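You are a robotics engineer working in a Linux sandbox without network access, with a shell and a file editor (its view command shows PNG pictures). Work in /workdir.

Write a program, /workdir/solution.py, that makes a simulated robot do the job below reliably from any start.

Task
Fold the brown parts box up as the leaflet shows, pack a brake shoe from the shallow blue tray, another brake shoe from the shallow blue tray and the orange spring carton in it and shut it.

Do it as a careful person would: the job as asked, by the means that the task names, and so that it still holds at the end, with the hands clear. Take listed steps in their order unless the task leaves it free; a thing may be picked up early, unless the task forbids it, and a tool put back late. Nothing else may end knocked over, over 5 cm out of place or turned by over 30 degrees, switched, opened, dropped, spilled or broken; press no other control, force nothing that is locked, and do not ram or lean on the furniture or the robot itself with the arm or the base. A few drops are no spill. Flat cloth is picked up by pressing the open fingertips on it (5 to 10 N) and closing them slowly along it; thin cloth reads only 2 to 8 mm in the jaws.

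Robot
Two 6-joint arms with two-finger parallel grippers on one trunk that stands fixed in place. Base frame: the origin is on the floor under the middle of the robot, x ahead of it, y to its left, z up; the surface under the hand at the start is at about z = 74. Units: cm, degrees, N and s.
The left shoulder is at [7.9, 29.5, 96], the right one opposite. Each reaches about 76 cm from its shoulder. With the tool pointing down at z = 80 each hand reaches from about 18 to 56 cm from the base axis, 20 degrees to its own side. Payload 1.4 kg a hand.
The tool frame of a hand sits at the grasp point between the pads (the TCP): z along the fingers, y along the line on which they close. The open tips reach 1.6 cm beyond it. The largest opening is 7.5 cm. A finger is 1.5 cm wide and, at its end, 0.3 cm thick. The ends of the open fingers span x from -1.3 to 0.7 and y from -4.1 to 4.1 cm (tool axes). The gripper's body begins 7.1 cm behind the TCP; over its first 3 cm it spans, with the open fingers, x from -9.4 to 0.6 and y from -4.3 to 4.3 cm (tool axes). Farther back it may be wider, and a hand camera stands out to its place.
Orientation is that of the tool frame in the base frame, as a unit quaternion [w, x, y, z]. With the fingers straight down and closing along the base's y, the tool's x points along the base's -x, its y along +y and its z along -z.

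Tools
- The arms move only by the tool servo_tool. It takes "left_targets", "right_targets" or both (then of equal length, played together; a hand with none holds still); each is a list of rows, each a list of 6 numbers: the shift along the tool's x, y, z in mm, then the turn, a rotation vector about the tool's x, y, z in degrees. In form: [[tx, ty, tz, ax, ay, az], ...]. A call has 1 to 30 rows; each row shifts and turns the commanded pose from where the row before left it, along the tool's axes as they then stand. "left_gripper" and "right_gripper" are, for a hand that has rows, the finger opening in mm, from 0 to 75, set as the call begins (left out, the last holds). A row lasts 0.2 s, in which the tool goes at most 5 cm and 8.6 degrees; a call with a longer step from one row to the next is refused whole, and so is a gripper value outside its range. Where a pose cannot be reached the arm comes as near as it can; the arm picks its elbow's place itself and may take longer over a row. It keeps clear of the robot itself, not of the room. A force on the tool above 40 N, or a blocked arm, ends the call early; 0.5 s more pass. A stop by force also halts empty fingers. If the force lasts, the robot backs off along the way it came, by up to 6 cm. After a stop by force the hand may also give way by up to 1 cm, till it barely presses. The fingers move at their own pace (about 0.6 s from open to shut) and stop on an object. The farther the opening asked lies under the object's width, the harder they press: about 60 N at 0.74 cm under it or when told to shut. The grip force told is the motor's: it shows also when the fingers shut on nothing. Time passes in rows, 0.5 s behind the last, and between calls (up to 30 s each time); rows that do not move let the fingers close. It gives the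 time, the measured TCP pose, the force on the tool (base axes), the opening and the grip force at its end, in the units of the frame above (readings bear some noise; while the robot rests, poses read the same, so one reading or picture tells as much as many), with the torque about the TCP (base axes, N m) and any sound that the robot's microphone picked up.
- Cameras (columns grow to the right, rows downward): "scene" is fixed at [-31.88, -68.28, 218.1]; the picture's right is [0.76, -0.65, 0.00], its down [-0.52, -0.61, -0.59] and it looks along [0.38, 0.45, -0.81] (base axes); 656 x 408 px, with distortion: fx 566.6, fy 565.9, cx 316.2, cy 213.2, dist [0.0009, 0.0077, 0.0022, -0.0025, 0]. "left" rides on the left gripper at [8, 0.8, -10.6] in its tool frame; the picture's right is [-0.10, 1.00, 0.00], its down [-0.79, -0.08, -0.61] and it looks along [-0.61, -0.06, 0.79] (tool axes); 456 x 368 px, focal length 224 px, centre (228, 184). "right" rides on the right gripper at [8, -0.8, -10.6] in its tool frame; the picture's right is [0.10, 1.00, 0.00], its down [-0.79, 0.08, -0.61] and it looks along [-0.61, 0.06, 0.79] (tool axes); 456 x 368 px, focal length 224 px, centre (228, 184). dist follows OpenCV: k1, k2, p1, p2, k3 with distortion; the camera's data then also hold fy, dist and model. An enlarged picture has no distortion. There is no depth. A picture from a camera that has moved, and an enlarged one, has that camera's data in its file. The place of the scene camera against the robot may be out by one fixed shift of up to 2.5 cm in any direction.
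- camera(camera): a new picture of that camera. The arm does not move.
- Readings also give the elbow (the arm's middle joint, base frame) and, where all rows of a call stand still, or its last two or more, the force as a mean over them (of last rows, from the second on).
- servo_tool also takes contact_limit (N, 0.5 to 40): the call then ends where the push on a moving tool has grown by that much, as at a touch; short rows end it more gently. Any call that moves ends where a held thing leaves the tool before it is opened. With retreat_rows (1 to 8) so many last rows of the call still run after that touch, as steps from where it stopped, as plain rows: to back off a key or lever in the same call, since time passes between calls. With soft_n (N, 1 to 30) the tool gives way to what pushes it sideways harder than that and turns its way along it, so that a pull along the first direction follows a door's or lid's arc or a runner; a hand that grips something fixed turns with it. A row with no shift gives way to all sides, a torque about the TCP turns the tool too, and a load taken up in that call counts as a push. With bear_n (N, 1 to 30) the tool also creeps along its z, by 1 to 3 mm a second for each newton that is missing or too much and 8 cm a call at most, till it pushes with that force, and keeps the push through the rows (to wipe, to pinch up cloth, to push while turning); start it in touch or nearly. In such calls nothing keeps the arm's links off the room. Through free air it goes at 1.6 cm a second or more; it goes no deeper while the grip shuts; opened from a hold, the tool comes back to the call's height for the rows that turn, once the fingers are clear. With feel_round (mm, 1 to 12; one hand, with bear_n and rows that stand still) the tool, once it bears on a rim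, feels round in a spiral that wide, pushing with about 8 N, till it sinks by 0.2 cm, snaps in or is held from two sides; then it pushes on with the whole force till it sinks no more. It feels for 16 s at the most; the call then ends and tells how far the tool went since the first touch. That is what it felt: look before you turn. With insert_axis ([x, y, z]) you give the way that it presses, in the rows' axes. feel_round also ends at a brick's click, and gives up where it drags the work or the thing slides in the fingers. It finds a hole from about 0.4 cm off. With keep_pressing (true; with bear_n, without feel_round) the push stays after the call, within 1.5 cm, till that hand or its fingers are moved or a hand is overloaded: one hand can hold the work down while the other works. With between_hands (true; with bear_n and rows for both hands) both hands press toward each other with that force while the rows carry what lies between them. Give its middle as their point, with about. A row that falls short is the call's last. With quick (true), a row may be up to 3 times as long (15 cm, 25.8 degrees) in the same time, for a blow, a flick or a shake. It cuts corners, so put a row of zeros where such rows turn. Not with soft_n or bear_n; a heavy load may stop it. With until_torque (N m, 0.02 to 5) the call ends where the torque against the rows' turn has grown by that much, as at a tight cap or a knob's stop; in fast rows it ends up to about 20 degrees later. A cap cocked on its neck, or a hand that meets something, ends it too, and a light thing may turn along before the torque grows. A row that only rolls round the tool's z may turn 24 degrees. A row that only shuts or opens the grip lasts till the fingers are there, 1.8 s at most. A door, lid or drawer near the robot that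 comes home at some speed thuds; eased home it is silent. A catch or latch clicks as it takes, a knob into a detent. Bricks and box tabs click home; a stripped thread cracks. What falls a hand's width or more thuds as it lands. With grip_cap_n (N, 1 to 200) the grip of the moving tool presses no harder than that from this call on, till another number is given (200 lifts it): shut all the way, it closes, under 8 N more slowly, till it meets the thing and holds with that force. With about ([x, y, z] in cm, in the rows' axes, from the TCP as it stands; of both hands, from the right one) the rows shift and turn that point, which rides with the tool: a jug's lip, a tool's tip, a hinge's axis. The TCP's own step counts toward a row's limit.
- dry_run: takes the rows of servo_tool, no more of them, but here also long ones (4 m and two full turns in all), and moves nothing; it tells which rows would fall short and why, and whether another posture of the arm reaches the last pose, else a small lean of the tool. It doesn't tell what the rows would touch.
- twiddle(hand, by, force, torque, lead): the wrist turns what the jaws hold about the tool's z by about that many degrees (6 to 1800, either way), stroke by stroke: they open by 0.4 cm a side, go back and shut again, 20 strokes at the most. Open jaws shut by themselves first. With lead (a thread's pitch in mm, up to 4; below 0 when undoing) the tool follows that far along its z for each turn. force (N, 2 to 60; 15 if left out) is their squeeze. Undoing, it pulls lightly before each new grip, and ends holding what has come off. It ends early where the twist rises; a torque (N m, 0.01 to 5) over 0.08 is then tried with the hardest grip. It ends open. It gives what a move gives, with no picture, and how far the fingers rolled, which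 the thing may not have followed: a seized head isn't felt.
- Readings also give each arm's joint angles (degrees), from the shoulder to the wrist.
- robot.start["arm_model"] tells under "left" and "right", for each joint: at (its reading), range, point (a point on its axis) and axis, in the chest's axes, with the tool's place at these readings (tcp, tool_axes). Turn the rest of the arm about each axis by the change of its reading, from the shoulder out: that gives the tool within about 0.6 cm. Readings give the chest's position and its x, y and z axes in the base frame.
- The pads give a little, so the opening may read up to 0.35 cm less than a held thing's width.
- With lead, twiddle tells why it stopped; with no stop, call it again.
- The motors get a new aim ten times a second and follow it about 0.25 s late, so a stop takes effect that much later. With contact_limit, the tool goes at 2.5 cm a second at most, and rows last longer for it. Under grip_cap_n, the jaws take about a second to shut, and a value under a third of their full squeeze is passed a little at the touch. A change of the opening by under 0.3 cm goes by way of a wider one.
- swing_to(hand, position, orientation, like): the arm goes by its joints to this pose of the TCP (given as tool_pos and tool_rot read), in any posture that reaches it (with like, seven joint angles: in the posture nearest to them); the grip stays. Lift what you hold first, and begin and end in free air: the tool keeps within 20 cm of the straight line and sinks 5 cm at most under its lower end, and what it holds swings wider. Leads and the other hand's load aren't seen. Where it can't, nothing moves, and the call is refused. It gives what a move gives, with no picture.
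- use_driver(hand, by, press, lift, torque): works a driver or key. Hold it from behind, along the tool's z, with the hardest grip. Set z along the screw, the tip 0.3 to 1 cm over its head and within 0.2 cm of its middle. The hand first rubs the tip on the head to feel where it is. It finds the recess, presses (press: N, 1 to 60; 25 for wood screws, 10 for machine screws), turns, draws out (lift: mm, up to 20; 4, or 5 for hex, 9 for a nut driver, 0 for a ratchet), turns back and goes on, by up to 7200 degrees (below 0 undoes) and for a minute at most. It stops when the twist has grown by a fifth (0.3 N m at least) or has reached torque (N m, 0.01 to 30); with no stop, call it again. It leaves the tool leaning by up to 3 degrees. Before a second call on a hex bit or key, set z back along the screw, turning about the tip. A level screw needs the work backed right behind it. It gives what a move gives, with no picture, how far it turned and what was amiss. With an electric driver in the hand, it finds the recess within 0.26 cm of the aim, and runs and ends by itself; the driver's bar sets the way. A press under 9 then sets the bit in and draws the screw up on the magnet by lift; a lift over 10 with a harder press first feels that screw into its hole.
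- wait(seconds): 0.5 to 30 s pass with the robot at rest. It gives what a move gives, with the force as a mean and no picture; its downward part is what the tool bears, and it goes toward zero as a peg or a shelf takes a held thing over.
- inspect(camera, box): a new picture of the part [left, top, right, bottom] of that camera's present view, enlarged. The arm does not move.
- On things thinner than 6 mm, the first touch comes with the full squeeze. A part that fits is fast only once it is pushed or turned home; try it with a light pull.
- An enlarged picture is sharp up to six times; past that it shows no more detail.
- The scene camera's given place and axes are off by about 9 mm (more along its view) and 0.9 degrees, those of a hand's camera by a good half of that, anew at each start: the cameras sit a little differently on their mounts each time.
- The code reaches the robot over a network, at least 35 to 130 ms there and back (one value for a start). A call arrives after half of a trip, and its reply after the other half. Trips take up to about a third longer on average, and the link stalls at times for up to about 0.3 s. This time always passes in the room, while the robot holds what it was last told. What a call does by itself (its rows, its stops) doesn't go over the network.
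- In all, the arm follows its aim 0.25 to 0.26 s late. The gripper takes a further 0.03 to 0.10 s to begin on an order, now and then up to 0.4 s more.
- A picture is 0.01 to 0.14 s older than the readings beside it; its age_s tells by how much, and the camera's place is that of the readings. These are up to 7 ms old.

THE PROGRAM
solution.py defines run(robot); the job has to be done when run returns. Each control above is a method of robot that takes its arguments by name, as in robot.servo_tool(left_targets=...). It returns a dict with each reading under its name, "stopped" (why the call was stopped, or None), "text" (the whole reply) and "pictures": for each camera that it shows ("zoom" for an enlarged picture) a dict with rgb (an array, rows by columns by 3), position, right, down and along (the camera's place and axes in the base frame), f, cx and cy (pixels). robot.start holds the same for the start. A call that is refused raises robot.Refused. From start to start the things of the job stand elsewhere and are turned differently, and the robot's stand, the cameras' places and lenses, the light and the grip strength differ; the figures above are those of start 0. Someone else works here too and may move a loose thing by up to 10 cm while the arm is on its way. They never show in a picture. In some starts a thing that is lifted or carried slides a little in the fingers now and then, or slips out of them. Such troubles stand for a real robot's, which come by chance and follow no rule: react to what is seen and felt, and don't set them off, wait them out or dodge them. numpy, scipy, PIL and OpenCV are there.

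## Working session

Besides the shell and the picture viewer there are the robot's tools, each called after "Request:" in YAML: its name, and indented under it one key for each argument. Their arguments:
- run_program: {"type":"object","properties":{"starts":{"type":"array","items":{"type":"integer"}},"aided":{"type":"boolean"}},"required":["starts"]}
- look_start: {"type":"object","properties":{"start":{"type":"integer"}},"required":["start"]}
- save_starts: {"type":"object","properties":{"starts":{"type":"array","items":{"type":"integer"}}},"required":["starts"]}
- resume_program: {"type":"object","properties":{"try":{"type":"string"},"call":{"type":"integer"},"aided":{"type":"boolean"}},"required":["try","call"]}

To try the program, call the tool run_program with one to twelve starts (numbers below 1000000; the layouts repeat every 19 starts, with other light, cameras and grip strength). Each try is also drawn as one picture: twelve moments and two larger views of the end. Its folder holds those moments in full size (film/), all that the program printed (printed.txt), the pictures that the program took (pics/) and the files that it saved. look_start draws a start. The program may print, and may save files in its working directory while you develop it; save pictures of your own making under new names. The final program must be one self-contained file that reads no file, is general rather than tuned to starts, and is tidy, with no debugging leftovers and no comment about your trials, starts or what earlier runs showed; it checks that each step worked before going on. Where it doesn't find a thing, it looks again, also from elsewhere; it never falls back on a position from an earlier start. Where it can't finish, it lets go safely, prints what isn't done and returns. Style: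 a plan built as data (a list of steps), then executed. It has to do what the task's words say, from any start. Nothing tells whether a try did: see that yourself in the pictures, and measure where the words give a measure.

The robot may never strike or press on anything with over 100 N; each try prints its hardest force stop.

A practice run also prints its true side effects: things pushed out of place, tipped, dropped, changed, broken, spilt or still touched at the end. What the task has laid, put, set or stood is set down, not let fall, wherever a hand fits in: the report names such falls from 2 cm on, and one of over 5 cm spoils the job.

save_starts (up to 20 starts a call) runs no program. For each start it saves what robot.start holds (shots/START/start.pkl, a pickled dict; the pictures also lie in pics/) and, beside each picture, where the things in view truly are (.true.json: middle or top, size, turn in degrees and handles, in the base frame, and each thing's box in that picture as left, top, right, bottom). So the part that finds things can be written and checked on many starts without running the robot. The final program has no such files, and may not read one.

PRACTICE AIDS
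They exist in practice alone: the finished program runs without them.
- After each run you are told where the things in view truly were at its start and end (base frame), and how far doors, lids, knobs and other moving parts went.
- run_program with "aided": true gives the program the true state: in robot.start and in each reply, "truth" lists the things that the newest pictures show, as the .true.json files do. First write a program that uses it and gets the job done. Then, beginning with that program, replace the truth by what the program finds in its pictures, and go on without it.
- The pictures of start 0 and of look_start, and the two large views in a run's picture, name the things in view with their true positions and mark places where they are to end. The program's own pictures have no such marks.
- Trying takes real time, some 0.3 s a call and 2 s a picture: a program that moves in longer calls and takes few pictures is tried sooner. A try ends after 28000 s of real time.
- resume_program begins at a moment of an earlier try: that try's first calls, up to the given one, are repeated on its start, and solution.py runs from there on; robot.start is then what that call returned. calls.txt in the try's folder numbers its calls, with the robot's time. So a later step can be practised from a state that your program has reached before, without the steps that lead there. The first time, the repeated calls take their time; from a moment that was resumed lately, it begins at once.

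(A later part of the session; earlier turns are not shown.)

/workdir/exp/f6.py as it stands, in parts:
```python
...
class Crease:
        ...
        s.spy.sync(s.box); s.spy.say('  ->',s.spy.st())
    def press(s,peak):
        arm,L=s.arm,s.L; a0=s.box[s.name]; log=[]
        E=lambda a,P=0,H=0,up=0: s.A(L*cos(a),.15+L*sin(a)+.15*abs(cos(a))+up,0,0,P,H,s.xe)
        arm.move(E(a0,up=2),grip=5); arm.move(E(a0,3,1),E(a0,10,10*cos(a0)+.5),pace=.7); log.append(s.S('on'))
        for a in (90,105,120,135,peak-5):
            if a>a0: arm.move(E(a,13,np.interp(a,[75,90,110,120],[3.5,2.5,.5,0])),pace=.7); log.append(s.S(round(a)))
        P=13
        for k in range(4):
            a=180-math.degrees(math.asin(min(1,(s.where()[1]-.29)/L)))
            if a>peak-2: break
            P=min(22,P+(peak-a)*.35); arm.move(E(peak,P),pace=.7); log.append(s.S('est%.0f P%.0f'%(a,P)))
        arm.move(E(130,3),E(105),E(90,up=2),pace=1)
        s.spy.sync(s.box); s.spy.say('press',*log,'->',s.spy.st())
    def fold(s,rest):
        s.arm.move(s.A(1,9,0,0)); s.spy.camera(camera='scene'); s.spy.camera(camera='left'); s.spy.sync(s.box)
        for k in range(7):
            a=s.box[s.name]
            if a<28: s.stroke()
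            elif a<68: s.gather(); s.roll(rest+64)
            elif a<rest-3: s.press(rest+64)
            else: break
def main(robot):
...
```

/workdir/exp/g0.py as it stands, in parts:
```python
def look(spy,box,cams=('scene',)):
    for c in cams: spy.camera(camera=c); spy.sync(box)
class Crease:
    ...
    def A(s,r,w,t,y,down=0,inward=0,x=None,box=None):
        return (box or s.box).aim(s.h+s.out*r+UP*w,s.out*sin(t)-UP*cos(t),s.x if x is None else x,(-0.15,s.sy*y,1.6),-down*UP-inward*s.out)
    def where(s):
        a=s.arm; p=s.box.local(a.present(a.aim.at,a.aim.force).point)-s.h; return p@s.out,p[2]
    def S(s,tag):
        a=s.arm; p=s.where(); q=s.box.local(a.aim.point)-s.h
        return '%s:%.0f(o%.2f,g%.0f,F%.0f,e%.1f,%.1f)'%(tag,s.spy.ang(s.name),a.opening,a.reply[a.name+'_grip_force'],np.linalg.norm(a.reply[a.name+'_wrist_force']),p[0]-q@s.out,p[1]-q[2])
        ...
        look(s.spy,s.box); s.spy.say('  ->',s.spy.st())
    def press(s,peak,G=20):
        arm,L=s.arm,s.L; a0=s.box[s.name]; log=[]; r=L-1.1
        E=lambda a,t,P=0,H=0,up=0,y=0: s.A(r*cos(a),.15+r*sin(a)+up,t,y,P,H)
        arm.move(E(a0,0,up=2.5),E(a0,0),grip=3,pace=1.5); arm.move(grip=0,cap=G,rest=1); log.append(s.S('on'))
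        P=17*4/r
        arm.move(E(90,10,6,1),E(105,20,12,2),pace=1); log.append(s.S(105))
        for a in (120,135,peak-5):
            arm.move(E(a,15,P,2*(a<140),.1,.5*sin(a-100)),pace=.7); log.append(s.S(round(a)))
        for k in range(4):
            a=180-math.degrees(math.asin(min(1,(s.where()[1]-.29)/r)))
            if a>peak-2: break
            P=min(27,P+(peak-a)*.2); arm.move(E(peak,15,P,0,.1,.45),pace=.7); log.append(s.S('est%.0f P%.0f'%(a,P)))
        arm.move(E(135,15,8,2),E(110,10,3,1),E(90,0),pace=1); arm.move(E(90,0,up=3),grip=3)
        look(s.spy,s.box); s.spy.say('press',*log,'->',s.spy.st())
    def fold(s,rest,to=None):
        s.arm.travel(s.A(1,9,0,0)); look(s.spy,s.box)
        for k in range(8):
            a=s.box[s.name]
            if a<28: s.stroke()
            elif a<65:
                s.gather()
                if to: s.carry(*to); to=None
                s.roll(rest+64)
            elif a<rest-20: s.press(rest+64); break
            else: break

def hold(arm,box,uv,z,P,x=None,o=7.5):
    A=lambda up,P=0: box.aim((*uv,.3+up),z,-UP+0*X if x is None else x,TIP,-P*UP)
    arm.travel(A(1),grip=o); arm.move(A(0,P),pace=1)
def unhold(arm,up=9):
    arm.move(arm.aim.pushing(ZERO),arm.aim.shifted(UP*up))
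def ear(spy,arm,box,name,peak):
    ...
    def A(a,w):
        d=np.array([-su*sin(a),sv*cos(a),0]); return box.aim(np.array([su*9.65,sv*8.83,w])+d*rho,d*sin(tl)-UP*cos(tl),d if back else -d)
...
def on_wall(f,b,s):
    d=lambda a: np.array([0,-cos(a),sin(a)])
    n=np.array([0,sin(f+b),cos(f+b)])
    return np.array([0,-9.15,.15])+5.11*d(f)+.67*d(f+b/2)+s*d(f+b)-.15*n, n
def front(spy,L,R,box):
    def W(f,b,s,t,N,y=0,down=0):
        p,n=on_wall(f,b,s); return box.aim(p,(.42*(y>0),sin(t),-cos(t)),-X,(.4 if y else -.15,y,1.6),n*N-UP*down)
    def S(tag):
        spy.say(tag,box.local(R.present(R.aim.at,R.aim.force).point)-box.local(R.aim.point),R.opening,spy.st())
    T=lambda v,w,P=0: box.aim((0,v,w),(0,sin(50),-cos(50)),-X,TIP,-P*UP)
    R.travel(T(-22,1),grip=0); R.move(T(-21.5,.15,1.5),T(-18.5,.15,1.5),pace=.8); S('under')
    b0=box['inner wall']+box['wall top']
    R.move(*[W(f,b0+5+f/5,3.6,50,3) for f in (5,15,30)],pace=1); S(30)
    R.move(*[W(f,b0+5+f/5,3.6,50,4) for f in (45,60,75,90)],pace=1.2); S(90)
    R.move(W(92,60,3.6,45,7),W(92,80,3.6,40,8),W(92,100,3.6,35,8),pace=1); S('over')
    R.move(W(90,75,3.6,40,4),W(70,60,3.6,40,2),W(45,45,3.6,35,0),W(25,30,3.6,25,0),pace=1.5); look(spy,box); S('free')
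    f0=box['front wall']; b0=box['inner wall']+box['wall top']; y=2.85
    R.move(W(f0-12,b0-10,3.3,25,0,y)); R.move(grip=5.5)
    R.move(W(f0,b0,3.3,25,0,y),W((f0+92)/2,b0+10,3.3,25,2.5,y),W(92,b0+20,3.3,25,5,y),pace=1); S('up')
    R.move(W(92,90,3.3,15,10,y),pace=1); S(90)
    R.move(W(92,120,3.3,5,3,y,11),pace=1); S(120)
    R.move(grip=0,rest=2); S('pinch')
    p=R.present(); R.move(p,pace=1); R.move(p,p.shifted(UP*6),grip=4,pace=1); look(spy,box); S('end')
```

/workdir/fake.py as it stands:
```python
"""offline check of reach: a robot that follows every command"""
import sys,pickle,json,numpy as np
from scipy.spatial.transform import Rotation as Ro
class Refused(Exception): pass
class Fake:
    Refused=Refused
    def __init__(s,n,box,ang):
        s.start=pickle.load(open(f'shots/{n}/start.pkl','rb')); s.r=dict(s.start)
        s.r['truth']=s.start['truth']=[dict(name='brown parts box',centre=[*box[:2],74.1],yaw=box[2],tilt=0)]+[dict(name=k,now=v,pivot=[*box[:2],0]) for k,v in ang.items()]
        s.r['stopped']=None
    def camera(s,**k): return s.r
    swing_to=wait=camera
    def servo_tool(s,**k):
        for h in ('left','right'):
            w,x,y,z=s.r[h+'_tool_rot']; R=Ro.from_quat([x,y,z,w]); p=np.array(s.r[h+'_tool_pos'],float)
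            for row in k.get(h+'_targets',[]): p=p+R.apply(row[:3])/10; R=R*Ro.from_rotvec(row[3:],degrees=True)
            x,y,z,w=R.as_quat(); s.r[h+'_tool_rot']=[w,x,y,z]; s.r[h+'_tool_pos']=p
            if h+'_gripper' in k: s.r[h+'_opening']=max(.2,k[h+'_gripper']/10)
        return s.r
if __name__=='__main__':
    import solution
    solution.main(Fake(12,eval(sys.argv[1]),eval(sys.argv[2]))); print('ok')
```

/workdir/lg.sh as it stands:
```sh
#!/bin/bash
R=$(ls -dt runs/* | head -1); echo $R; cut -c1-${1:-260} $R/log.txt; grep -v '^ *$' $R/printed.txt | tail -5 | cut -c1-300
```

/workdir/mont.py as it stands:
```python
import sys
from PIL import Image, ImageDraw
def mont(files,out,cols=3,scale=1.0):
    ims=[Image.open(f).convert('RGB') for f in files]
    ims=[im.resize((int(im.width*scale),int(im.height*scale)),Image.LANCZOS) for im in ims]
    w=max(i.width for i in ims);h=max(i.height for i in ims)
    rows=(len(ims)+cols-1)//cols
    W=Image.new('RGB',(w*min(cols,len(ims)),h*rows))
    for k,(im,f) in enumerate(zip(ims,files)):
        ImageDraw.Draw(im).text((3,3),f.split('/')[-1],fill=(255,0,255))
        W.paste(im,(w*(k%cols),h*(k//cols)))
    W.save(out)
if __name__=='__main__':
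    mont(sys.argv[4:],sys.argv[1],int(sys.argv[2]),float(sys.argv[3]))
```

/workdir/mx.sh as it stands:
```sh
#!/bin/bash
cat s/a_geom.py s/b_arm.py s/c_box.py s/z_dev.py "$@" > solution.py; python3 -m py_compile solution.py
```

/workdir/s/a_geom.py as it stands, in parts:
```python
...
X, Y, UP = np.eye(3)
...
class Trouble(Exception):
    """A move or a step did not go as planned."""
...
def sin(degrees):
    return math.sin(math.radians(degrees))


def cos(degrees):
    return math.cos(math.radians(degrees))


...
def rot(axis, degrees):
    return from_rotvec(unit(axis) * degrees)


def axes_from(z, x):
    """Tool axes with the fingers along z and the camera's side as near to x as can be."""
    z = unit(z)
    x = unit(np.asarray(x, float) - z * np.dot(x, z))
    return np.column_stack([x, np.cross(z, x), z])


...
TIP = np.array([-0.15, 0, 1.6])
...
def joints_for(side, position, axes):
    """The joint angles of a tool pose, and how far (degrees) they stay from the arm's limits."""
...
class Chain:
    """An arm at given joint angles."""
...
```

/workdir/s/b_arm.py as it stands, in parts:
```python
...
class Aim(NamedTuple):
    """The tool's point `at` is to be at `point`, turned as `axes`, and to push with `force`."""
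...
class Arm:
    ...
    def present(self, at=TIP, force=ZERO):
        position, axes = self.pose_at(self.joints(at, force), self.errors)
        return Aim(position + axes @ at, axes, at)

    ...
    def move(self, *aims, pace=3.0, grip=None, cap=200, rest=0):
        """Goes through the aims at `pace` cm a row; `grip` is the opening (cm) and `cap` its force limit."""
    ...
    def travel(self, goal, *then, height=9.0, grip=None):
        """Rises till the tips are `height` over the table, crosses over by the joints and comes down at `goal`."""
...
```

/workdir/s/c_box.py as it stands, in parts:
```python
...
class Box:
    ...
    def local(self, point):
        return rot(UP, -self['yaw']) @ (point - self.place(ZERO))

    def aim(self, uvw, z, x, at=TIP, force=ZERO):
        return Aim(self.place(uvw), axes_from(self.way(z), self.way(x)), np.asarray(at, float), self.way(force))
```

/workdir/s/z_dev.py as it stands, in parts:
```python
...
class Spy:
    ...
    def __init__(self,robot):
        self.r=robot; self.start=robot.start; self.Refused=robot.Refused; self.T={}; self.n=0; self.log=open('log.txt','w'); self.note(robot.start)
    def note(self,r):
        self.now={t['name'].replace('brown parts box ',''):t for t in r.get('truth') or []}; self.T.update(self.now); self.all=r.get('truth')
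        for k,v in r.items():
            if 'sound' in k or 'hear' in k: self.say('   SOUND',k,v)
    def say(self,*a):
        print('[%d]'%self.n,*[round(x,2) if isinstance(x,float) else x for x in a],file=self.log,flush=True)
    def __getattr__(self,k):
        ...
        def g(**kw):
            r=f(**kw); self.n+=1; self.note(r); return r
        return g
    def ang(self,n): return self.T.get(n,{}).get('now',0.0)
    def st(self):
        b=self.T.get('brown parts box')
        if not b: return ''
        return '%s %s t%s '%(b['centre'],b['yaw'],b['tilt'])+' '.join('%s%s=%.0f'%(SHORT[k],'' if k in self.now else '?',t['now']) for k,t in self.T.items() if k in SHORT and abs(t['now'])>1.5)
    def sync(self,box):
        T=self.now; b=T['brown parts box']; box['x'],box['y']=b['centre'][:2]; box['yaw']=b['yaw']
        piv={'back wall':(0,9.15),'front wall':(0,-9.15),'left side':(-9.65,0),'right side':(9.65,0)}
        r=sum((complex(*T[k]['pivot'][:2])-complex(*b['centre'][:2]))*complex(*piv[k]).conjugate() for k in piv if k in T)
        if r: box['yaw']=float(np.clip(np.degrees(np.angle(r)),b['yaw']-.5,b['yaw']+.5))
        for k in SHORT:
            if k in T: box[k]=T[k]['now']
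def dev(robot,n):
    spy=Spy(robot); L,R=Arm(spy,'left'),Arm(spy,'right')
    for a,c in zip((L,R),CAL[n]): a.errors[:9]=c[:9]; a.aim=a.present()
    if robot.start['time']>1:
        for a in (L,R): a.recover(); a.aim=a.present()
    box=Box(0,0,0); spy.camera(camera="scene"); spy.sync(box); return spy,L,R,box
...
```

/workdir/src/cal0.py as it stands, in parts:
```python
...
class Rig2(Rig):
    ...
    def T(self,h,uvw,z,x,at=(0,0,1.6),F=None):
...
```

```bash
cd /workdir && tail -11 runs/043_start12/calls.txt | tr '\n' ';'; python3 - <<'E'
s=open('/workdir/s/z_dev.py').read()
s=s.replace("r=f(**kw); self.n+=1; self.note(r); return r","""r=f(**kw); self.n+=k!='dry_run'; self.note(r)
            if r.get('stopped') or (self.loud and k=='servo_tool'): self.say('   call',k,(r.get('stopped') or '')[:70],*[r[h+'_'+q] for h in ('left','right') if h+'_targets' in kw for q in ('tool_pos','wrist_force','opening')],self.st())
            return r""").replace("self.n=0;","self.n=0; self.loud=False;")
open('/workdir/s/z_dev.py','w').write(s)
s=open('/workdir/exp/g0.py').read()
s=s.replace("""    R.travel(T(-22,1),grip=0); R.move(T(-21.5,.15,1.5),T(-18.5,.15,1.5),pace=.8); S('under')
""","""    R.travel(T(-22,1.5),grip=0); R.move(T(-21,.55),pace=.8); S('low'); spy.camera(camera='right'); R.move(T(-18.5,.55),pace=.8); S('under'); spy.camera(camera='right'); spy.camera(camera='scene')
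""").replace("(0,sin(50),-cos(50)),-X,TIP,-P*UP)","(0,sin(48),-cos(48)),-X,TIP,-P*UP)")
open('/workdir/exp/g0.py','w').write(s)
E
cat > exp/g5.py <<'E'
def main(robot):
    spy,L,R,box=dev(robot,12)
    hold(L,box,(0,3.5),(0,-sin(30),-cos(30)),16); spy.say('held',L.reply['left_wrist_force'],spy.st()); spy.sync(box)
    front(spy,L,R,box); unhold(L); look(spy,box,('scene','right','left'))
E
./mx.sh exp/g0.py exp/g5.py
```

```text
128 265.2 s servo_tool;129 265.3 s camera;130 267.8 s servo_tool;131 269.2 s servo_tool;132 272.8 s servo_tool;133 275.0 s servo_tool;134 276.2 s servo_tool;135 277.4 s servo_tool;136 278.6 s servo_tool;137 279.4 s swing_to;138 279.6 s camera;
```

Request:
resume_program:
  try: "043_start12"
  call: 129
  aided: true

```text
start 12: the program ran to its end; ended at 308 s after 31 calls; force stops 0; side effects: none; picture: runs/044_start12/film.png
truly, at the start (base frame, cm): brown parts box middle [33.1, 17.9, 74.1], turned -4.0 degrees; brake shoe middle [37.2, -21.4, 75.4], turned 109.0 degrees; brown parts box inside top [33.1, 18.1, 74.3], turned -4.0 degrees; brake shoe middle [46.3, -18.7, 75.4], turned 102.0 degrees; orange spring carton middle [55.4, -16.1, 75.4], turned 102.0 degrees; green t-shirt middle [35.5, -53.3, 79.3], its own corners (two of the hem, then the upper outer ends) [[42.1, -52.4, 74.6], [40.9, -49.8, 74.5], [44.2, -53.5, 74.5], [37.7, -42.7, 79.8]], the middle of its top edge [32.3, -49.6, 84.7], 11% lying open; brown parts box front wall middle [32.4, 6.2, 74.1], turned to -0.0 degrees (shut 90.0, open 0.0); large white tub middle [48.5, -54.0, 78.2], turned -90.0 degrees; brown parts box wall top middle [32.2, 3.3, 74.1], turned to -0.0 degrees (shut 90.0, open 0.0); brown parts box inner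 wall middle [32.0, 0.5, 74.1], turned to -0.0 degrees (shut 90.0, open 0.0); brown parts box left side middle [20.9, 18.7, 74.1], turned to 0.0 degrees (shut 90.0, open 0.0); brown parts box right front ear middle [44.5, 5.4, 74.1], turned to -0.0 degrees (shut 90.0, open 0.0); brown parts box right side middle [45.3, 17.1, 74.1], turned to 0.0 degrees (shut 90.0, open 0.0); brown parts box back wall middle [33.9, 29.6, 74.1], turned to -0.0 degrees (shut 90.0, open 0.0); red t-shirt middle [59.3, -53.4, 79.3], its own corners (two of the hem, then the upper outer ends) [[58.4, -46.9, 74.6], [55.8, -48.1, 74.5], [59.5, -44.8, 74.5], [48.7, -51.3, 79.8]], the middle of its top edge [55.6, -56.7, 84.7], 11% lying open; brown parts box left back ear middle [21.7, 30.4, 74.1], turned to 0.0 degrees (shut 90.0, open 0.0)
truly, at the end (base frame, cm): brown parts box middle [40.6, 28.2, 74.1], turned 3.0 degrees; brake shoe middle [37.2, -21.4, 75.4], turned 109.0 degrees; brown parts box inside top [40.6, 28.4, 74.3], turned 3.0 degrees; brake shoe middle [46.3, -18.7, 75.4], turned 102.0 degrees; orange spring carton middle [55.4, -16.1, 75.4], turned 102.0 degrees; brown parts box inner wall middle [41.2, 15.5, 81.3], turned to 30.4 degrees (shut 90.0, open 0.0); brown parts box front wall middle [41.1, 17.5, 76.2], turned to 53.8 degrees (shut 90.0, open 0.0); brown parts box wall top middle [41.1, 15.8, 78.6], turned to 1.4 degrees (shut 90.0, open 0.0); brown parts box left side middle [30.2, 27.7, 76.6], turned to 72.4 degrees (shut 90.0, open 0.0); brown parts box left front ear middle [33.3, 18.3, 77.4], turned to 75.2 degrees (shut 90.0, open 0.0); brown parts box right side middle [51.0, 28.7, 76.6], turned to 72.6 degrees (shut 90.0, open 0.0); brown parts box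 right front ear middle [48.7, 19.0, 77.4], turned to 75.4 degrees (shut 90.0, open 0.0); brown parts box left back ear middle [32.3, 37.5, 77.4], turned to 72.1 degrees (shut 90.0, open 0.0); brown parts box back wall middle [40.1, 39.9, 74.1], turned to -0.0 degrees (shut 90.0, open 0.0); brown parts box lid middle [39.6, 51.1, 74.1], turned to 0.0 degrees (shut 90.0, open 0.0); box leaflet middle [68.2, 20.9, 87.3], turned -79.0 degrees
truly, parts that move: brown parts box front wall turns from 90 (shut) to 0 (open) degrees: -0 at the start, -4.7 to 97.5 on the way, 53.8 at the end; brown parts box wall top turns from 90 (shut) to 0 (open) degrees: -0 at the start, -1.6 to 13.6 on the way, 1.4 at the end; brown parts box inner wall turns from 90 (shut) to 0 (open) degrees: -0 at the start, -0 to 57.5 on the way, 30.4 at the end; brown parts box left side turns from 90 (shut) to 0 (open) degrees: 0 at the start, 0 to 90.9 on the way, 72.4 at the end; brown parts box right front ear turns from 90 (shut) to 0 (open) degrees: -0 at the start, -1.9 to 140.2 on the way, 75.4 at the end; brown parts box right side turns from 90 (shut) to 0 (open) degrees: 0 at the start, 0 to 91.7 on the way, 72.6 at the end; brown parts box back wall turns from 90 (shut) to 0 (open) degrees: -0 at the start, -1.4 to 1.2 on the way, -0 at the end; brown parts box left back ear turns from 90 (shut) to 0 (open) degrees: 0 at the start, -2.9 to 139.9 on the way, 72.1 at the end
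```

```bash
cd /workdir && ./lg.sh 300
```

```text
runs/044_start12
[9] held [-4.8, 1.9, 21.6] [40.7, 21.8, 74.1] 3.0 t0 lfe=72 rbe=74 lbe=72 RS=74 LS=72 IW=15 rfe=72
[11] low [ 0.11 -0.06  0.09] 0.01 [40.7, 21.8, 74.1] 3.0 t0 lfe=72 rbe=74 lbe=72 RS=74 LS=72 IW=15 rfe=72
[13] under [ 0.07 -0.34 -0.15] 0.01 [40.7, 21.8, 74.1] 3.0 t0 lfe=72 rbe=74 lbe=72 RS=74 LS=72 IW=17 rfe=72
[16] 30 [0.03 0.28 0.04] 0.01 [40.7, 21.8, 74.1] 3.0 t0 lfe=72 rbe=74 lbe=72 FW=27 RS=74 LS=72 WT=7 IW=30 rfe=72
[17] 90 [0.01 0.35 0.11] 0.01 [40.7, 21.8, 74.1] 3.0 t0 lfe=97 rbe=74 lbe=72 FW=92 RS=70 LS=68 WT=7 IW=32 rfe=96
[18] over [0.05 0.14 2.06] 0.01 [40.7, 21.8, 74.1] 3.0 t0 lfe=112 rbe=74 lbe=72 FW=96 RS=72 LS=72 WT=14 IW=53 rfe=112
[20] free [0.1  0.02 0.09] 0.01 [40.7, 21.8, 74.1] 3.0 t0 lfe=73 rbe=74 lbe=72 FW=50 RS=72 LS=72 IW=25 rfe=73
[23] up [-0.25  0.07 -0.42] 5.54 [40.8, 21.8, 74.1] 3.0 t0 lfe=106 rbe=74 lbe=72 FW=96 RS=69 LS=69 WT=8 IW=40 rfe=106
[24] 90 [-0.15 -0.33  1.24] 5.54 [40.8, 21.8, 74.1] 3.0 t0 lfe=114 rbe=74 lbe=72 FW=97 RS=71 LS=71 WT=13 IW=52 rfe=113
[25] 120 [ 0.   -0.16  2.82] 5.54 [40.8, 21.8, 74.1] 3.0 t0 lfe=115 rbe=74 lbe=72 FW=98 RS=72 LS=72 WT=14 IW=54 rfe=115
[26]    call servo_tool stopped in row 5 (right hand): the arm was blocked (hand on something  [41.12, 16.37, 82.91] [-0.7, -0.6, 2.8] 0.0 [41.0, 22.5, 74.1] 3.0 t0 lfe=109 rbe=74 lbe=72 FW=95 RS=73 LS=73 WT=11 IW=58 rfe=108
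TROUBLE the right arm was halted: stopped in row 5 (right hand): the arm was blocked (hand on something outside); the commanded pose is now the measured one [('run', 410), ('main', 534), ('front', 529), ('move', 224)]
```

```bash
cd /workdir && cat > exp/g6.py <<'E'
def main(robot):
    spy,L,R,box=dev(robot,12)
    hold(L,box,(0,3.5),(0,-sin(30),-cos(30)),16); spy.sync(box)
    def W(f,b,s,t,N,y=0,down=0):
        p,n=on_wall(f,b,s); return box.aim(p,(.2*(t<40),sin(t),-cos(t)),-X,(-.15,y,1.6),n*N-UP*down)
    def S(tag):
        spy.say(tag,box.local(R.present(R.aim.at,R.aim.force).point),R.reply['right_wrist_force'],spy.st())
    T=lambda v,w,P=0: box.aim((0,v,w),(0,sin(48),-cos(48)),-X,TIP,-P*UP)
    R.travel(T(-22,1.5),grip=0); R.move(T(-21,.55),T(-18.7,.55),pace=.8)
    R.move(*[W(f,25+f/5,4.1,48,3.5) for f in (5,15,30,45,60,75,90)],pace=1); S(90); spy.camera(camera='left')
    R.move(W(95,60,4.1,45,7),W(95,80,4.1,40,9),pace=1); S(9); spy.camera(camera='left')
    for N,t in ((13,25),(17,20),(21,15),(25,12)):
        R.move(W(95,90,4.1,t,0,0,N),pace=1,rest=1); S(N); spy.camera(camera='left')
    spy.camera(camera='right')
    R.move(W(90,75,4.1,40,4),W(70,60,4.1,40,2),W(45,45,4.1,35,0),W(25,30,4.1,25,0),pace=1.5); look(spy,box); S('free')
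E
./mx.sh exp/g0.py exp/g6.py; python3 fake.py "(40.7,21.8,3)" "{}" 2>&1 | tail -3
```

```text
  File "/workdir/solution.py", line 215, in move
    raise Trouble(f'the {self.name} hand cannot reach its place')
solution.Trouble: the right hand cannot reach its place
```

Request:
resume_program:
  try: "043_start12"
  call: 129
  aided: true

```text
start 12: the program ran to its end; ended at 290 s after 20 calls; force stops 0; side effects: kit box is still touched; kit box inner is still touched; picture: runs/045_start12/film.png
truly, at the start (base frame, cm): brown parts box middle [33.1, 17.9, 74.1], turned -4.0 degrees; brake shoe middle [37.2, -21.4, 75.4], turned 109.0 degrees; brown parts box inside top [33.1, 18.1, 74.3], turned -4.0 degrees; brake shoe middle [46.3, -18.7, 75.4], turned 102.0 degrees; orange spring carton middle [55.4, -16.1, 75.4], turned 102.0 degrees; green t-shirt middle [35.5, -53.3, 79.3], its own corners (two of the hem, then the upper outer ends) [[42.1, -52.4, 74.6], [40.9, -49.8, 74.5], [44.2, -53.5, 74.5], [37.7, -42.7, 79.8]], the middle of its top edge [32.3, -49.6, 84.7], 11% lying open; brown parts box front wall middle [32.4, 6.2, 74.1], turned to -0.0 degrees (shut 90.0, open 0.0); large white tub middle [48.5, -54.0, 78.2], turned -90.0 degrees; brown parts box wall top middle [32.2, 3.3, 74.1], turned to -0.0 degrees (shut 90.0, open 0.0); brown parts box inner wall middle [32.0, 0.5, 74.1], turned to -0.0 degrees (shut 90.0, open 0.0); brown parts box left side middle [20.9, 18.7, 74.1], turned to 0.0 degrees (shut 90.0, open 0.0); brown parts box right front ear middle [44.5, 5.4, 74.1], turned to -0.0 degrees (shut 90.0, open 0.0); brown parts box right side middle [45.3, 17.1, 74.1], turned to 0.0 degrees (shut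 90.0, open 0.0); brown parts box back wall middle [33.9, 29.6, 74.1], turned to -0.0 degrees (shut 90.0, open 0.0); red t-shirt middle [59.3, -53.4, 79.3], its own corners (two of the hem, then the upper outer ends) [[58.4, -46.9, 74.6], [55.8, -48.1, 74.5], [59.5, -44.8, 74.5], [48.7, -51.3, 79.8]], the middle of its top edge [55.6, -56.7, 84.7], 11% lying open; brown parts box left back ear middle [21.7, 30.4, 74.1], turned to 0.0 degrees (shut 90.0, open 0.0)
truly, at the end (base frame, cm): brown parts box middle [40.7, 21.8, 74.1], turned 3.0 degrees; brake shoe middle [37.2, -21.4, 75.4], turned 109.0 degrees; brown parts box inside top [40.7, 22.0, 74.3], turned 3.0 degrees; brake shoe middle [46.3, -18.7, 75.4], turned 102.0 degrees; orange spring carton middle [55.4, -16.1, 75.4], turned 102.0 degrees; brown parts box inner wall middle [41.1, 16.0, 80.2], turned to 60.4 degrees (shut 90.0, open 0.0); brown parts box wall top middle [41.2, 13.4, 79.5], turned to 13.9 degrees (shut 90.0, open 0.0); brown parts box front wall middle [41.2, 13.0, 76.7], turned to 96.7 degrees (shut 90.0, open 0.0); brown parts box back wall middle [40.1, 33.5, 74.1], turned to 0.1 degrees (shut 90.0, open 0.0); brown parts box left back ear middle [32.5, 31.0, 77.4], turned to 72.4 degrees (shut 90.0, open 0.0); brown parts box left front ear middle [33.3, 13.8, 77.3], turned to 115.4 degrees (shut 90.0, open 0.0); brown parts box right back ear middle [47.9, 31.9, 77.4], turned to 73.8 degrees (shut 90.0, open 0.0); brown parts box right front ear middle [49.0, 14.7, 77.3], turned to 115.4 degrees (shut 90.0, open 0.0); brown parts box left side middle [30.4, 21.2, 76.6], turned to 73.6 degrees (shut 90.0, open 0.0); brown parts box right side middle [51.1, 22.4, 76.6], turned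 to 73.7 degrees (shut 90.0, open 0.0); brown parts box lid middle [39.5, 44.7, 74.2], turned to -0.1 degrees (shut 90.0, open 0.0)
truly, parts that move: brown parts box front wall turns from 90 (shut) to 0 (open) degrees: -0 at the start, -0 to 96.8 on the way, 96.7 at the end; brown parts box wall top turns from 90 (shut) to 0 (open) degrees: -0 at the start, -0.8 to 13.9 on the way, 13.9 at the end; brown parts box inner wall turns from 90 (shut) to 0 (open) degrees: -0 at the start, -0 to 60.4 on the way, 60.4 at the end; brown parts box left side turns from 90 (shut) to 0 (open) degrees: 0 at the start, 0 to 73.6 on the way, 73.6 at the end; brown parts box right front ear turns from 90 (shut) to 0 (open) degrees: -0 at the start, -0 to 115.4 on the way, 115.4 at the end; brown parts box right side turns from 90 (shut) to 0 (open) degrees: 0 at the start, 0 to 74.2 on the way, 73.7 at the end; brown parts box back wall turns from 90 (shut) to 0 (open) degrees: -0 at the start, -0 to 0.1 on the way, 0.1 at the end; brown parts box left back ear turns from 90 (shut) to 0 (open) degrees: 0 at the start, 0 to 72.5 on the way, 72.4 at the end
```

```bash
cd /workdir && ./lg.sh 300; R=$(ls -dt runs/* | head -1); python3 mont.py v/a.png 3 1 $(ls $R/pics/*left.png | tail -6 | sed -n '1p;2p;4p;6p') $(ls $R/pics/*right.png | tail -1)
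```

```text
runs/045_start12
[12] 90 [-0.1  -5.97  9.06] [-2.9, -4.0, 1.5] [40.7, 21.8, 74.1] 3.0 t0 lfe=100 rbe=74 lbe=72 FW=93 RS=70 LS=68 WT=7 IW=33 rfe=99
[14] 9 [-0.14 -4.33  7.28] [-4.4, -6.3, 11.6] [40.7, 21.8, 74.1] 3.0 t0 lfe=113 rbe=74 lbe=72 FW=97 RS=72 LS=72 WT=14 IW=53 rfe=113
[16] 13 [-0.07 -4.21  7.13] [1.0, -1.4, 15.5] [40.7, 21.8, 74.1] 3.0 t0 lfe=114 rbe=74 lbe=72 FW=97 RS=73 LS=73 WT=14 IW=57 rfe=114
[18] 17 [-0.13 -4.17  6.87] [-0.7, -3.3, 19.5] [40.7, 21.8, 74.1] 3.0 t0 lfe=115 rbe=74 lbe=72 FW=97 RS=74 LS=74 WT=14 IW=60 rfe=115
TROUBLE the right hand cannot reach its place [('run', 410), ('main', 543), ('move', 215)]ls: cannot access 'runs/045_start12/pics/*right.png': No such file or directory
```

View /workdir/v/a.png

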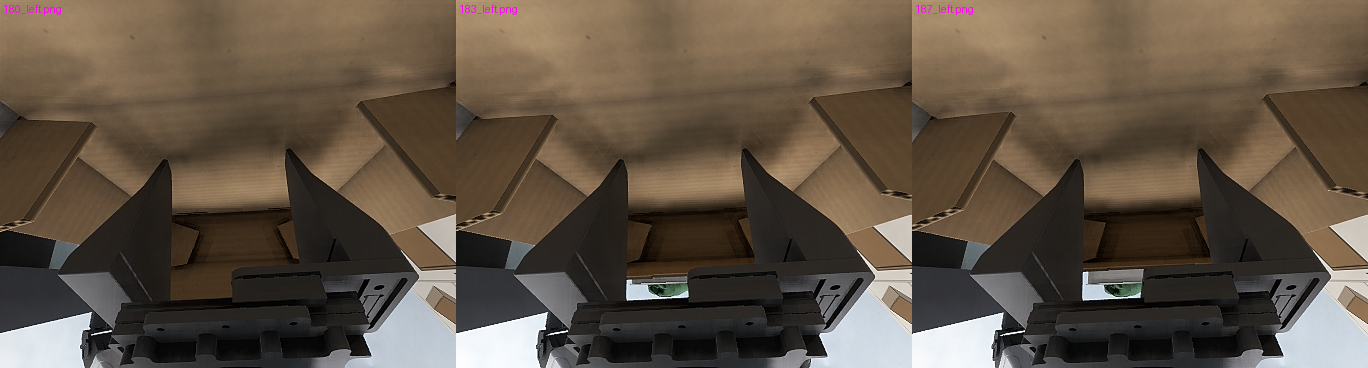

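```bash
cd /workdir
cat > exp/r4.py <<'E'
exec(open('s/a_geom.py').read())
def check(side,xc,yc,yaw,cre,out,lam,sx,t,r=3.0):
    Rb=rot(UP,yaw); o=Rb@(X*out); v=Rb@Y
    z=cos(lam)*(o*sin(t)-UP*cos(t))+sin(lam)*v; ax=axes_from(z,v*sx)
    tip=np.array([xc,yc,74.15])+Rb@np.array([*cre,0])+r*(-o*sin(t)+UP*cos(t)); p=tip-ax@TIP
    q,room=joints_for(side,p,ax)
    if room<3: return 'j'
    c=Chain(side,q); m=c.points[5]-side*c.hinges[4]*10; low=m[2]-3*math.sqrt(1-c.hinges[4][2]**2)
    if low<75: return 'm'
    pts=[p+ax@np.array(k) for k in ((10,0,-10),(8,2,-9),(8,-2,-9),(-9.4,4.3,-5.2),(-9.4,-4.3,-5.2),(-5,1,-3.3),(-5,-1,-3.3))]
    if min(k[2] for k in pts)<74.6: return 'h'
    pts=[p+ax@np.array(k) for k in ((10,0,-10),(-9.4,6.5,-7),(-9.4,-6.5,-7),(0,6.5,-7),(0,-6.5,-7))]
    if min(k[0] for k in pts)<18.5: return 'g'
def best(side,xc,yc,yaw,cre,out):
    res=(0,)
    for sx in (1,-1):
        for lam in range(-40,41,10):
            for t in (0,20,35,45,50,55,58,61,64,67,70):
                why=check(side,xc,yc,yaw,cre,out,lam,sx,t)
                if why: break
                top=t
            if t>0 and (top,-abs(lam))>res[:2]: res=(top,-abs(lam),lam,sx,why)
    return '%2d(%3d,%2d,%s)'%(res[0],res[2],res[3],res[4] or '-') if res[0] else '     -      '
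if __name__=='__main__':
  for nm,side,cre,ycs in (('L side front',1,(-9.65,-6.5),(22,)),('L side back',1,(-9.65,6.5),(22,32)),('R side front',-1,(-9.65,-6.5),(22,)),('L wing',1,(-9.25,27),(14,22,30))):
    for xc in (35,39):
        for yc in ycs: print('%-13s'%nm,xc,yc,*[best(side,xc,yc,yaw,cre,-1) for yaw in (-30,-15,0,15,30)])
E
python3 exp/r4.py
```

```text
L side front  35 22 50(-20,-1,j) 35(-30,-1,h) 61(-40, 1,j) 67(-40, 1,j) 70(-30, 1,-)
L side front  39 22 45(  0,-1,j) 45(  0,-1,j) 50(-20,-1,j) 61(-40, 1,j) 67(-30, 1,j)
L side back   35 22 58( 40,-1,j) 50(  0, 1,j) 55(-10,-1,j) 35( 30, 1,h) 50( 20, 1,h)
L side back   35 32 67( 30,-1,j) 64( 40,-1,j) 55( 10, 1,j) 35( 30, 1,h) 50( 20, 1,h)
L side back   39 22 55( 40,-1,j) 45(  0, 1,j) 45(  0, 1,j) 55(-10,-1,j) 67(-40, 1,h)
L side back   39 32 67( 40,-1,j) 58( 40,-1,j) 50( 20, 1,j) 45(  0, 1,j) 55(-30, 1,j)
R side front  35 22      -            -       61( 40,-1,j) 35( 40,-1,j) 20( 20, 1,j)
R side front  39 22 67( 20,-1,h) 64( 40,-1,m) 45( 40,-1,j) 20( 30,-1,j) 20( 40, 1,j)
L wing        35 14 58( 40,-1,j) 55( 40,-1,j) 58( 40,-1,j)      -            -      
L wing        35 22 67( 40,-1,j) 61( 40,-1,j) 61( 40,-1,j)      -            -      
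L wing        35 30 67( 40,-1,h) 67( 40,-1,j) 64( 40,-1,j)      -            -      
L wing        39 14 50( 40,-1,j) 50( 40,-1,j) 50( 20, 1,j)      -            -      
L wing        39 22 58( 40,-1,j) 55( 40,-1,j) 55( 40,-1,j)      -            -      
L wing        39 30 64( 40,-1,j) 61( 40,-1,j) 58( 40,-1,j)      -            -      
```

```bash
cd /workdir && python3 - <<'E'
s=open('/workdir/exp/g0.py').read()
i=s.index("    def press"); j=s.index("    def fold")
s=s[:i]+'''    def press(s,peak):
        arm,L=s.arm,s.L; a0=s.box[s.name]; log=[]
        E=lambda a,P=0,H=0,up=0: s.A(L*cos(a),.15+L*sin(a)+.15*abs(cos(a))+up,0,0,P,H,s.xe)
        def F(a):
            M=(a-a0)*.85/L; P=13*5.1/L
            return E(a,P,min(4.5,max(0,(M+P*cos(a))/sin(a))))
        B=lambda: s.spy.T['brown parts box']['centre'][0]
        arm.travel(E(a0,up=1.5),grip=3); arm.move(E(a0,2,.5),pace=.7); arm.move(E(a0+6,6,2.6),pace=.7); log+=[s.S('on'),B()]
        for a in (90,105,120,135,peak-5):
            if a>a0: arm.move(F(a),pace=.7); log+=[s.S(round(a)),B()]
            if s.spy.ang(s.name)<a0-3: break
        else:
          P=13*5.1/L
          for k in range(4):
            a=180-math.degrees(math.asin(min(1,(s.where()[1]-.29)/L)))
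            if a>peak-2: break
            P=min(26,P+(peak-a)*.3); arm.move(E(peak,P),pace=.7); log.append(s.S('est%.0f P%.0f'%(a,P)))
          arm.move(E(130,5),E(105,1),pace=1)
        arm.move(E(90,up=3),pace=1)
        look(s.spy,s.box,('scene','left')); s.spy.say('press',*log,'->',s.spy.st())
'''+s[j:]
open('/workdir/exp/g0.py','w').write(s)
E
cat > exp/g7.py <<'E'
def main(robot):
    spy,L,R,box=dev(robot,12)
    L.travel(box.aim((0,5,12),-UP,-X)); look(spy,box,('scene','left'))
    hold(R,box,(0,-11.5),(0.3,.78,-1),14,o=7.5)
    Crease(spy,L,box,'left side',2*Y,Y,-X,54).press(154)
    unhold(R,4); look(spy,box)
    Crease(spy,L,box,'right side',2*Y,Y,-X,54).press(154)
E
./mx.sh exp/g0.py exp/g7.py; python3 fake.py "(40.1,21.8,3)" "{'right side':74,'left side':73}" 2>&1 | tail -3
```

```text
ok
```

Request:
resume_program:
  try: "036_start12"
  call: 85
  aided: true

```text
start 12: the program ran to its end; ended at 211 s after 37 calls; force stops 0; side effects: none; picture: runs/046_start12/film.png
truly, at the start (base frame, cm): brown parts box middle [33.1, 17.9, 74.1], turned -4.0 degrees; brake shoe middle [37.2, -21.4, 75.4], turned 109.0 degrees; brown parts box inside top [33.1, 18.1, 74.3], turned -4.0 degrees; brake shoe middle [46.3, -18.7, 75.4], turned 102.0 degrees; orange spring carton middle [55.4, -16.1, 75.4], turned 102.0 degrees; green t-shirt middle [35.5, -53.3, 79.3], its own corners (two of the hem, then the upper outer ends) [[42.1, -52.4, 74.6], [40.9, -49.8, 74.5], [44.2, -53.5, 74.5], [37.7, -42.7, 79.8]], the middle of its top edge [32.3, -49.6, 84.7], 11% lying open; brown parts box front wall middle [32.4, 6.2, 74.1], turned to -0.0 degrees (shut 90.0, open 0.0); large white tub middle [48.5, -54.0, 78.2], turned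 -90.0 degrees; brown parts box wall top middle [32.2, 3.3, 74.1], turned to -0.0 degrees (shut 90.0, open 0.0); brown parts box inner wall middle [32.0, 0.5, 74.1], turned to -0.0 degrees (shut 90.0, open 0.0); brown parts box left side middle [20.9, 18.7, 74.1], turned to 0.0 degrees (shut 90.0, open 0.0); brown parts box right front ear middle [44.5, 5.4, 74.1], turned to -0.0 degrees (shut 90.0, open 0.0); brown parts box right side middle [45.3, 17.1, 74.1], turned to 0.0 degrees (shut 90.0, open 0.0); brown parts box back wall middle [33.9, 29.6, 74.1], turned to -0.0 degrees (shut 90.0, open 0.0); red t-shirt middle [59.3, -53.4, 79.3], its own corners (two of the hem, then the upper outer ends) [[58.4, -46.9, 74.6], [55.8, -48.1, 74.5], [59.5, -44.8, 74.5], [48.7, -51.3, 79.8]], the middle of its top edge [55.6, -56.7, 84.7], 11% lying open; brown parts box left back ear middle [21.7, 30.4, 74.1], turned to 0.0 degrees (shut 90.0, open 0.0)
truly, at the end (base frame, cm): brown parts box middle [40.1, 21.9, 74.1], turned 3.0 degrees; brake shoe middle [37.2, -21.4, 75.4], turned 109.0 degrees; brown parts box inside top [40.1, 22.1, 74.3], turned 3.0 degrees; brake shoe middle [46.3, -18.7, 75.4], turned 102.0 degrees; orange spring carton middle [55.4, -16.1, 75.4], turned 102.0 degrees; brown parts box front wall middle [40.7, 10.2, 74.2], turned to 0.0 degrees (shut 90.0, open 0.0); brown parts box wall top middle [40.8, 7.3, 74.2], turned to 0.5 degrees (shut 90.0, open 0.0); brown parts box inner wall middle [40.9, 4.6, 75.0], turned to 19.9 degrees (shut 90.0, open 0.0); brown parts box right side middle [50.7, 22.4, 76.5], turned to 68.1 degrees (shut 90.0, open 0.0); brown parts box left front ear middle [30.2, 9.7, 76.7], turned to -14.8 degrees (shut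 90.0, open 0.0); brown parts box right front ear middle [51.3, 10.7, 76.5], turned to -0.7 degrees (shut 90.0, open 0.0); brown parts box right back ear middle [50.1, 34.1, 76.5], turned to -0.8 degrees (shut 90.0, open 0.0); brown parts box left side middle [30.3, 21.4, 76.7], turned to 86.9 degrees (shut 90.0, open 0.0); brown parts box back wall middle [39.5, 33.6, 74.2], turned to 0.0 degrees (shut 90.0, open 0.0); box leaflet middle [68.2, 20.9, 87.3], turned -79.0 degrees; brown parts box right lid wing middle [50.1, 45.7, 74.2], turned to 0.1 degrees (shut 90.0, open 0.0)
truly, parts that move: brown parts box front wall turns from 90 (shut) to 0 (open) degrees: -0 at the start, -0.2 to -0 on the way, 0 at the end; brown parts box wall top turns from 90 (shut) to 0 (open) degrees: -0 at the start, -0.8 to 0.5 on the way, 0.5 at the end; brown parts box inner wall turns from 90 (shut) to 0 (open) degrees: -0 at the start, -0 to 20 on the way, 19.9 at the end; brown parts box left side turns from 90 (shut) to 0 (open) degrees: 0 at the start, 0 to 150.5 on the way, 86.9 at the end; brown parts box right front ear turns from 90 (shut) to 0 (open) degrees: -0 at the start, -0.7 to -0 on the way, -0.7 at the end; brown parts box right side turns from 90 (shut) to 0 (open) degrees: 0 at the start, 0 to 75.1 on the way, 68.1 at the end; brown parts box back wall turns from 90 (shut) to 0 (open) degrees: -0 at the start, -0 to 0.1 on the way, 0 at the end; brown parts box left back ear turns from 90 (shut) to 0 (open) degrees: 0 at the start, -33.5 to 0 on the way, -15 at the end
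```

```bash
cd /workdir && ./lg.sh 600
```

```text
runs/046_start12
[28] press on:85(o2.97,g0,F7,e-0.9,0.0) 40.1 90:117(o2.96,g0,F7,e-2.6,-0.5) 40.1 105:131(o2.97,g0,F4,e-2.3,-1.0) 40.1 120:137(o2.97,g0,F7,e-1.5,-0.8) 40.1 135:140(o2.96,g0,F13,e-0.7,-0.3) 40.1 149:143(o2.97,g0,F14,e-0.1,0.4) 40.1 est144 P16:146(o2.96,g0,F19,e-0.1,0.6) est146 P18:148(o2.96,g0,F21,e-0.2,0.4) est148 P20:149(o2.96,g0,F22,e-0.2,0.4) est150 P21:150(o2.96,g0,F22,e-0.3,0.3) -> [40.1, 21.8, 74.1] 3.0 t0 IW=20 RS=74 LS=87 lbe=-15 lfe=-15
[37] press on:75(o3.00,g0,F10,e0.1,-0.1) 40.2 90:68(o3.00,g0,F12,e1.5,-0.3) 40.2 -> [40.1, 21.9, 74.1] 3.0 t0 IW=20 RS=68 LS=87 lbe?=-15 lfe=-15
```

```bash
cd /workdir
python3 - <<'E'
s=open('/workdir/exp/g0.py').read()
i=s.index("        def F(a):"); j=s.index("        arm.move(E(90,up=3)")
s=s[:i]+'''        B=lambda: s.spy.T['brown parts box']['centre'][0]
        arm.travel(E(a0,up=1.5),grip=3); arm.move(E(a0,2,1),E(a0+5,6,3.2),E(90,10,4.3),pace=.7); log+=[s.S('on'),B()]
        arm.move(E(110,13,3.5),E(135,15,1),E(peak-6,15),pace=.7); log+=[s.S('over'),B()]; P=15
        for k in range(4):
            a=180-math.degrees(math.asin(min(1,(s.where()[1]-.29)/L)))
            if a>peak-1.5: break
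            P=min(28,P+(peak-a)*.5); arm.move(E(peak,P),pace=.7); log.append(s.S('est%.0f P%.0f'%(a,P)))
        arm.move(E(130,5),E(105,1),pace=1)
'''+s[j:]
s=s.replace("elif a<rest-20: s.press(rest+64); break","elif a<rest-3: s.press(rest+64)")
s=s.replace("""    R.move(grip=0,rest=2); S('pinch')
""","""    spy.camera(camera='left')
    if spy.ang('inner wall')+spy.ang('wall top')<100: raise Trouble('not over')
    R.move(grip=0,rest=2); S('pinch')
""").replace("spy.camera(camera='right'); ","")
open('/workdir/exp/g0.py','w').write(s)
E
cat > exp/g7.py <<'E'
def main(robot):
    spy,L,R,box=dev(robot,12)
    R.travel(Aim(np.array([25.,-35,92]),axes_from(-UP,-X))); look(spy,box)
    Crease(spy,L,box,'right side',0*Y,-Y,-X,54).press(153)
    Crease(spy,L,box,'right lid wing',1.5*Y,-Y,-X,58).fold(91)
    Crease(spy,L,box,'left lid wing',1.5*Y,-Y,-X,54).fold(91)
    L.travel(box.aim((0,5,12),-UP,-X)); look(spy,box,('scene','left')); spy.say('CHECKPOINT')
    hold(R,box,(-7.3,-14.7),(0.3,.78,-1),7,o=0)
    for n in ('right back ear','left back ear','right front ear'): ear(spy,L,box,n,146)
    unhold(R,4); R.travel(Aim(np.array([33.,-6,86]),axes_from(-UP,-X))); look(spy,box,('scene','right'))
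    hold(L,box,(0,3.5),(0,-sin(35),-cos(35)),12)
    ear(spy,R,box,'left front ear',146)
    unhold(L,2); look(spy,box); spy.say('CHECKPOINT')
    hold(L,box,(0,3.5),(0,-sin(30),-cos(30)),16)
    front(spy,L,R,box); unhold(L); look(spy,box,('scene','right','left'))
E
./mx.sh exp/g0.py exp/g7.py; python3 fake.py "(40.1,21.8,3)" "{'right side':74,'left side':73,'right lid wing':70,'left lid wing':70,'left front ear':-15,'front wall':48,'inner wall':25}" 2>&1 | tail -5
```

```text
    ~~~~~^^^^^^^^^^^^^
  File "/workdir/solution.py", line 529, in front
    if spy.ang('inner wall')+spy.ang('wall top')<100: raise Trouble('not over')
                                                      ^^^^^^^^^^^^^^^^^^^^^^^^^
solution.Trouble: not over
```

Request:
resume_program:
  try: "046_start12"
  call: 122
  aided: true

```text
start 12: the program ran to its end; ended at 378 s after 92 calls; force stops 0; side effects: kit box lid is still touched; kit box left dust is still touched; picture: runs/047_start12/film.png
truly, at the start (base frame, cm): brown parts box middle [33.1, 17.9, 74.1], turned -4.0 degrees; brake shoe middle [37.2, -21.4, 75.4], turned 109.0 degrees; brown parts box inside top [33.1, 18.1, 74.3], turned -4.0 degrees; brake shoe middle [46.3, -18.7, 75.4], turned 102.0 degrees; orange spring carton middle [55.4, -16.1, 75.4], turned 102.0 degrees; green t-shirt middle [35.5, -53.3, 79.3], its own corners (two of the hem, then the upper outer ends) [[42.1, -52.4, 74.6], [40.9, -49.8, 74.5], [44.2, -53.5, 74.5], [37.7, -42.7, 79.8]], the middle of its top edge [32.3, -49.6, 84.7], 11% lying open; brown parts box front wall middle [32.4, 6.2, 74.1], turned to -0.0 degrees (shut 90.0, open 0.0); large white tub middle [48.5, -54.0, 78.2], turned -90.0 degrees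; brown parts box wall top middle [32.2, 3.3, 74.1], turned to -0.0 degrees (shut 90.0, open 0.0); brown parts box inner wall middle [32.0, 0.5, 74.1], turned to -0.0 degrees (shut 90.0, open 0.0); brown parts box left side middle [20.9, 18.7, 74.1], turned to 0.0 degrees (shut 90.0, open 0.0); brown parts box right front ear middle [44.5, 5.4, 74.1], turned to -0.0 degrees (shut 90.0, open 0.0); brown parts box right side middle [45.3, 17.1, 74.1], turned to 0.0 degrees (shut 90.0, open 0.0); brown parts box back wall middle [33.9, 29.6, 74.1], turned to -0.0 degrees (shut 90.0, open 0.0); red t-shirt middle [59.3, -53.4, 79.3], its own corners (two of the hem, then the upper outer ends) [[58.4, -46.9, 74.6], [55.8, -48.1, 74.5], [59.5, -44.8, 74.5], [48.7, -51.3, 79.8]], the middle of its top edge [55.6, -56.7, 84.7], 11% lying open; brown parts box left back ear middle [21.7, 30.4, 74.1], turned to 0.0 degrees (shut 90.0, open 0.0)
truly, at the end (base frame, cm): brown parts box middle [41.0, 21.7, 74.2], turned 5.0 degrees; brake shoe middle [37.2, -21.4, 75.4], turned 109.0 degrees; brown parts box inside top [41.0, 21.9, 74.3], turned 5.0 degrees; brake shoe middle [46.3, -18.7, 75.4], turned 102.0 degrees; orange spring carton middle [55.4, -16.1, 75.4], turned 102.0 degrees; brown parts box left lid wing middle [27.9, 43.9, 74.2], turned to 2.0 degrees (shut 90.0, open 0.0); brown parts box lid middle [39.0, 44.6, 74.1], turned to 0.3 degrees (shut 90.0, open 0.0); brown parts box left back ear middle [29.5, 32.3, 76.7], turned to -14.9 degrees (shut 90.0, open 0.0); brown parts box lid flap middle [38.1, 55.3, 74.2], turned to 0.4 degrees (shut 90.0, open 0.0); brown parts box back wall middle [40.0, 33.4, 74.2], turned to -0.4 degrees (shut 90.0, open 0.0);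 brown parts box right lid wing middle [48.7, 45.8, 76.1], turned to 76.2 degrees (shut 90.0, open 0.0); brown parts box left side middle [31.3, 20.9, 76.7], turned to 86.4 degrees (shut 90.0, open 0.0); brown parts box right back ear middle [50.4, 34.3, 76.6], turned to -0.7 degrees (shut 90.0, open 0.0); green t-shirt middle [35.5, -53.3, 79.3], its own corners (two of the hem, then the upper outer ends) [[42.1, -52.4, 74.6], [40.9, -49.8, 74.5], [44.2, -53.5, 74.5], [37.7, -42.7, 79.8]], the middle of its top edge [32.3, -49.6, 84.7], 11% lying open; brown parts box right side middle [51.4, 22.6, 76.6], turned to 74.1 degrees (shut 90.0, open 0.0); shallow blue tray middle [46.3, -18.7, 74.5], turned 106.0 degrees
truly, parts that move: brown parts box front wall turns from 90 (shut) to 0 (open) degrees: -0 at the start, -0.2 to -0 on the way, 0 at the end; brown parts box wall top turns from 90 (shut) to 0 (open) degrees: -0 at the start, -0.8 to 0.5 on the way, 0.5 at the end; brown parts box inner wall turns from 90 (shut) to 0 (open) degrees: -0 at the start, -0 to 20 on the way, 19.9 at the end; brown parts box left side turns from 90 (shut) to 0 (open) degrees: 0 at the start, 0 to 150.5 on the way, 86.4 at the end; brown parts box right front ear turns from 90 (shut) to 0 (open) degrees: -0 at the start, -0.7 to -0 on the way, -0.7 at the end; brown parts box right side turns from 90 (shut) to 0 (open) degrees: 0 at the start, 0 to 114.6 on the way, 74.1 at the end; brown parts box back wall turns from 90 (shut) to 0 (open) degrees: -0 at the start, -0.4 to 0.1 on the way, -0.4 at the end; brown parts box left back ear turns from 90 (shut) to 0 (open) degrees: 0 at the start, -33.5 to 0 on the way, -14.9 at the end
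```

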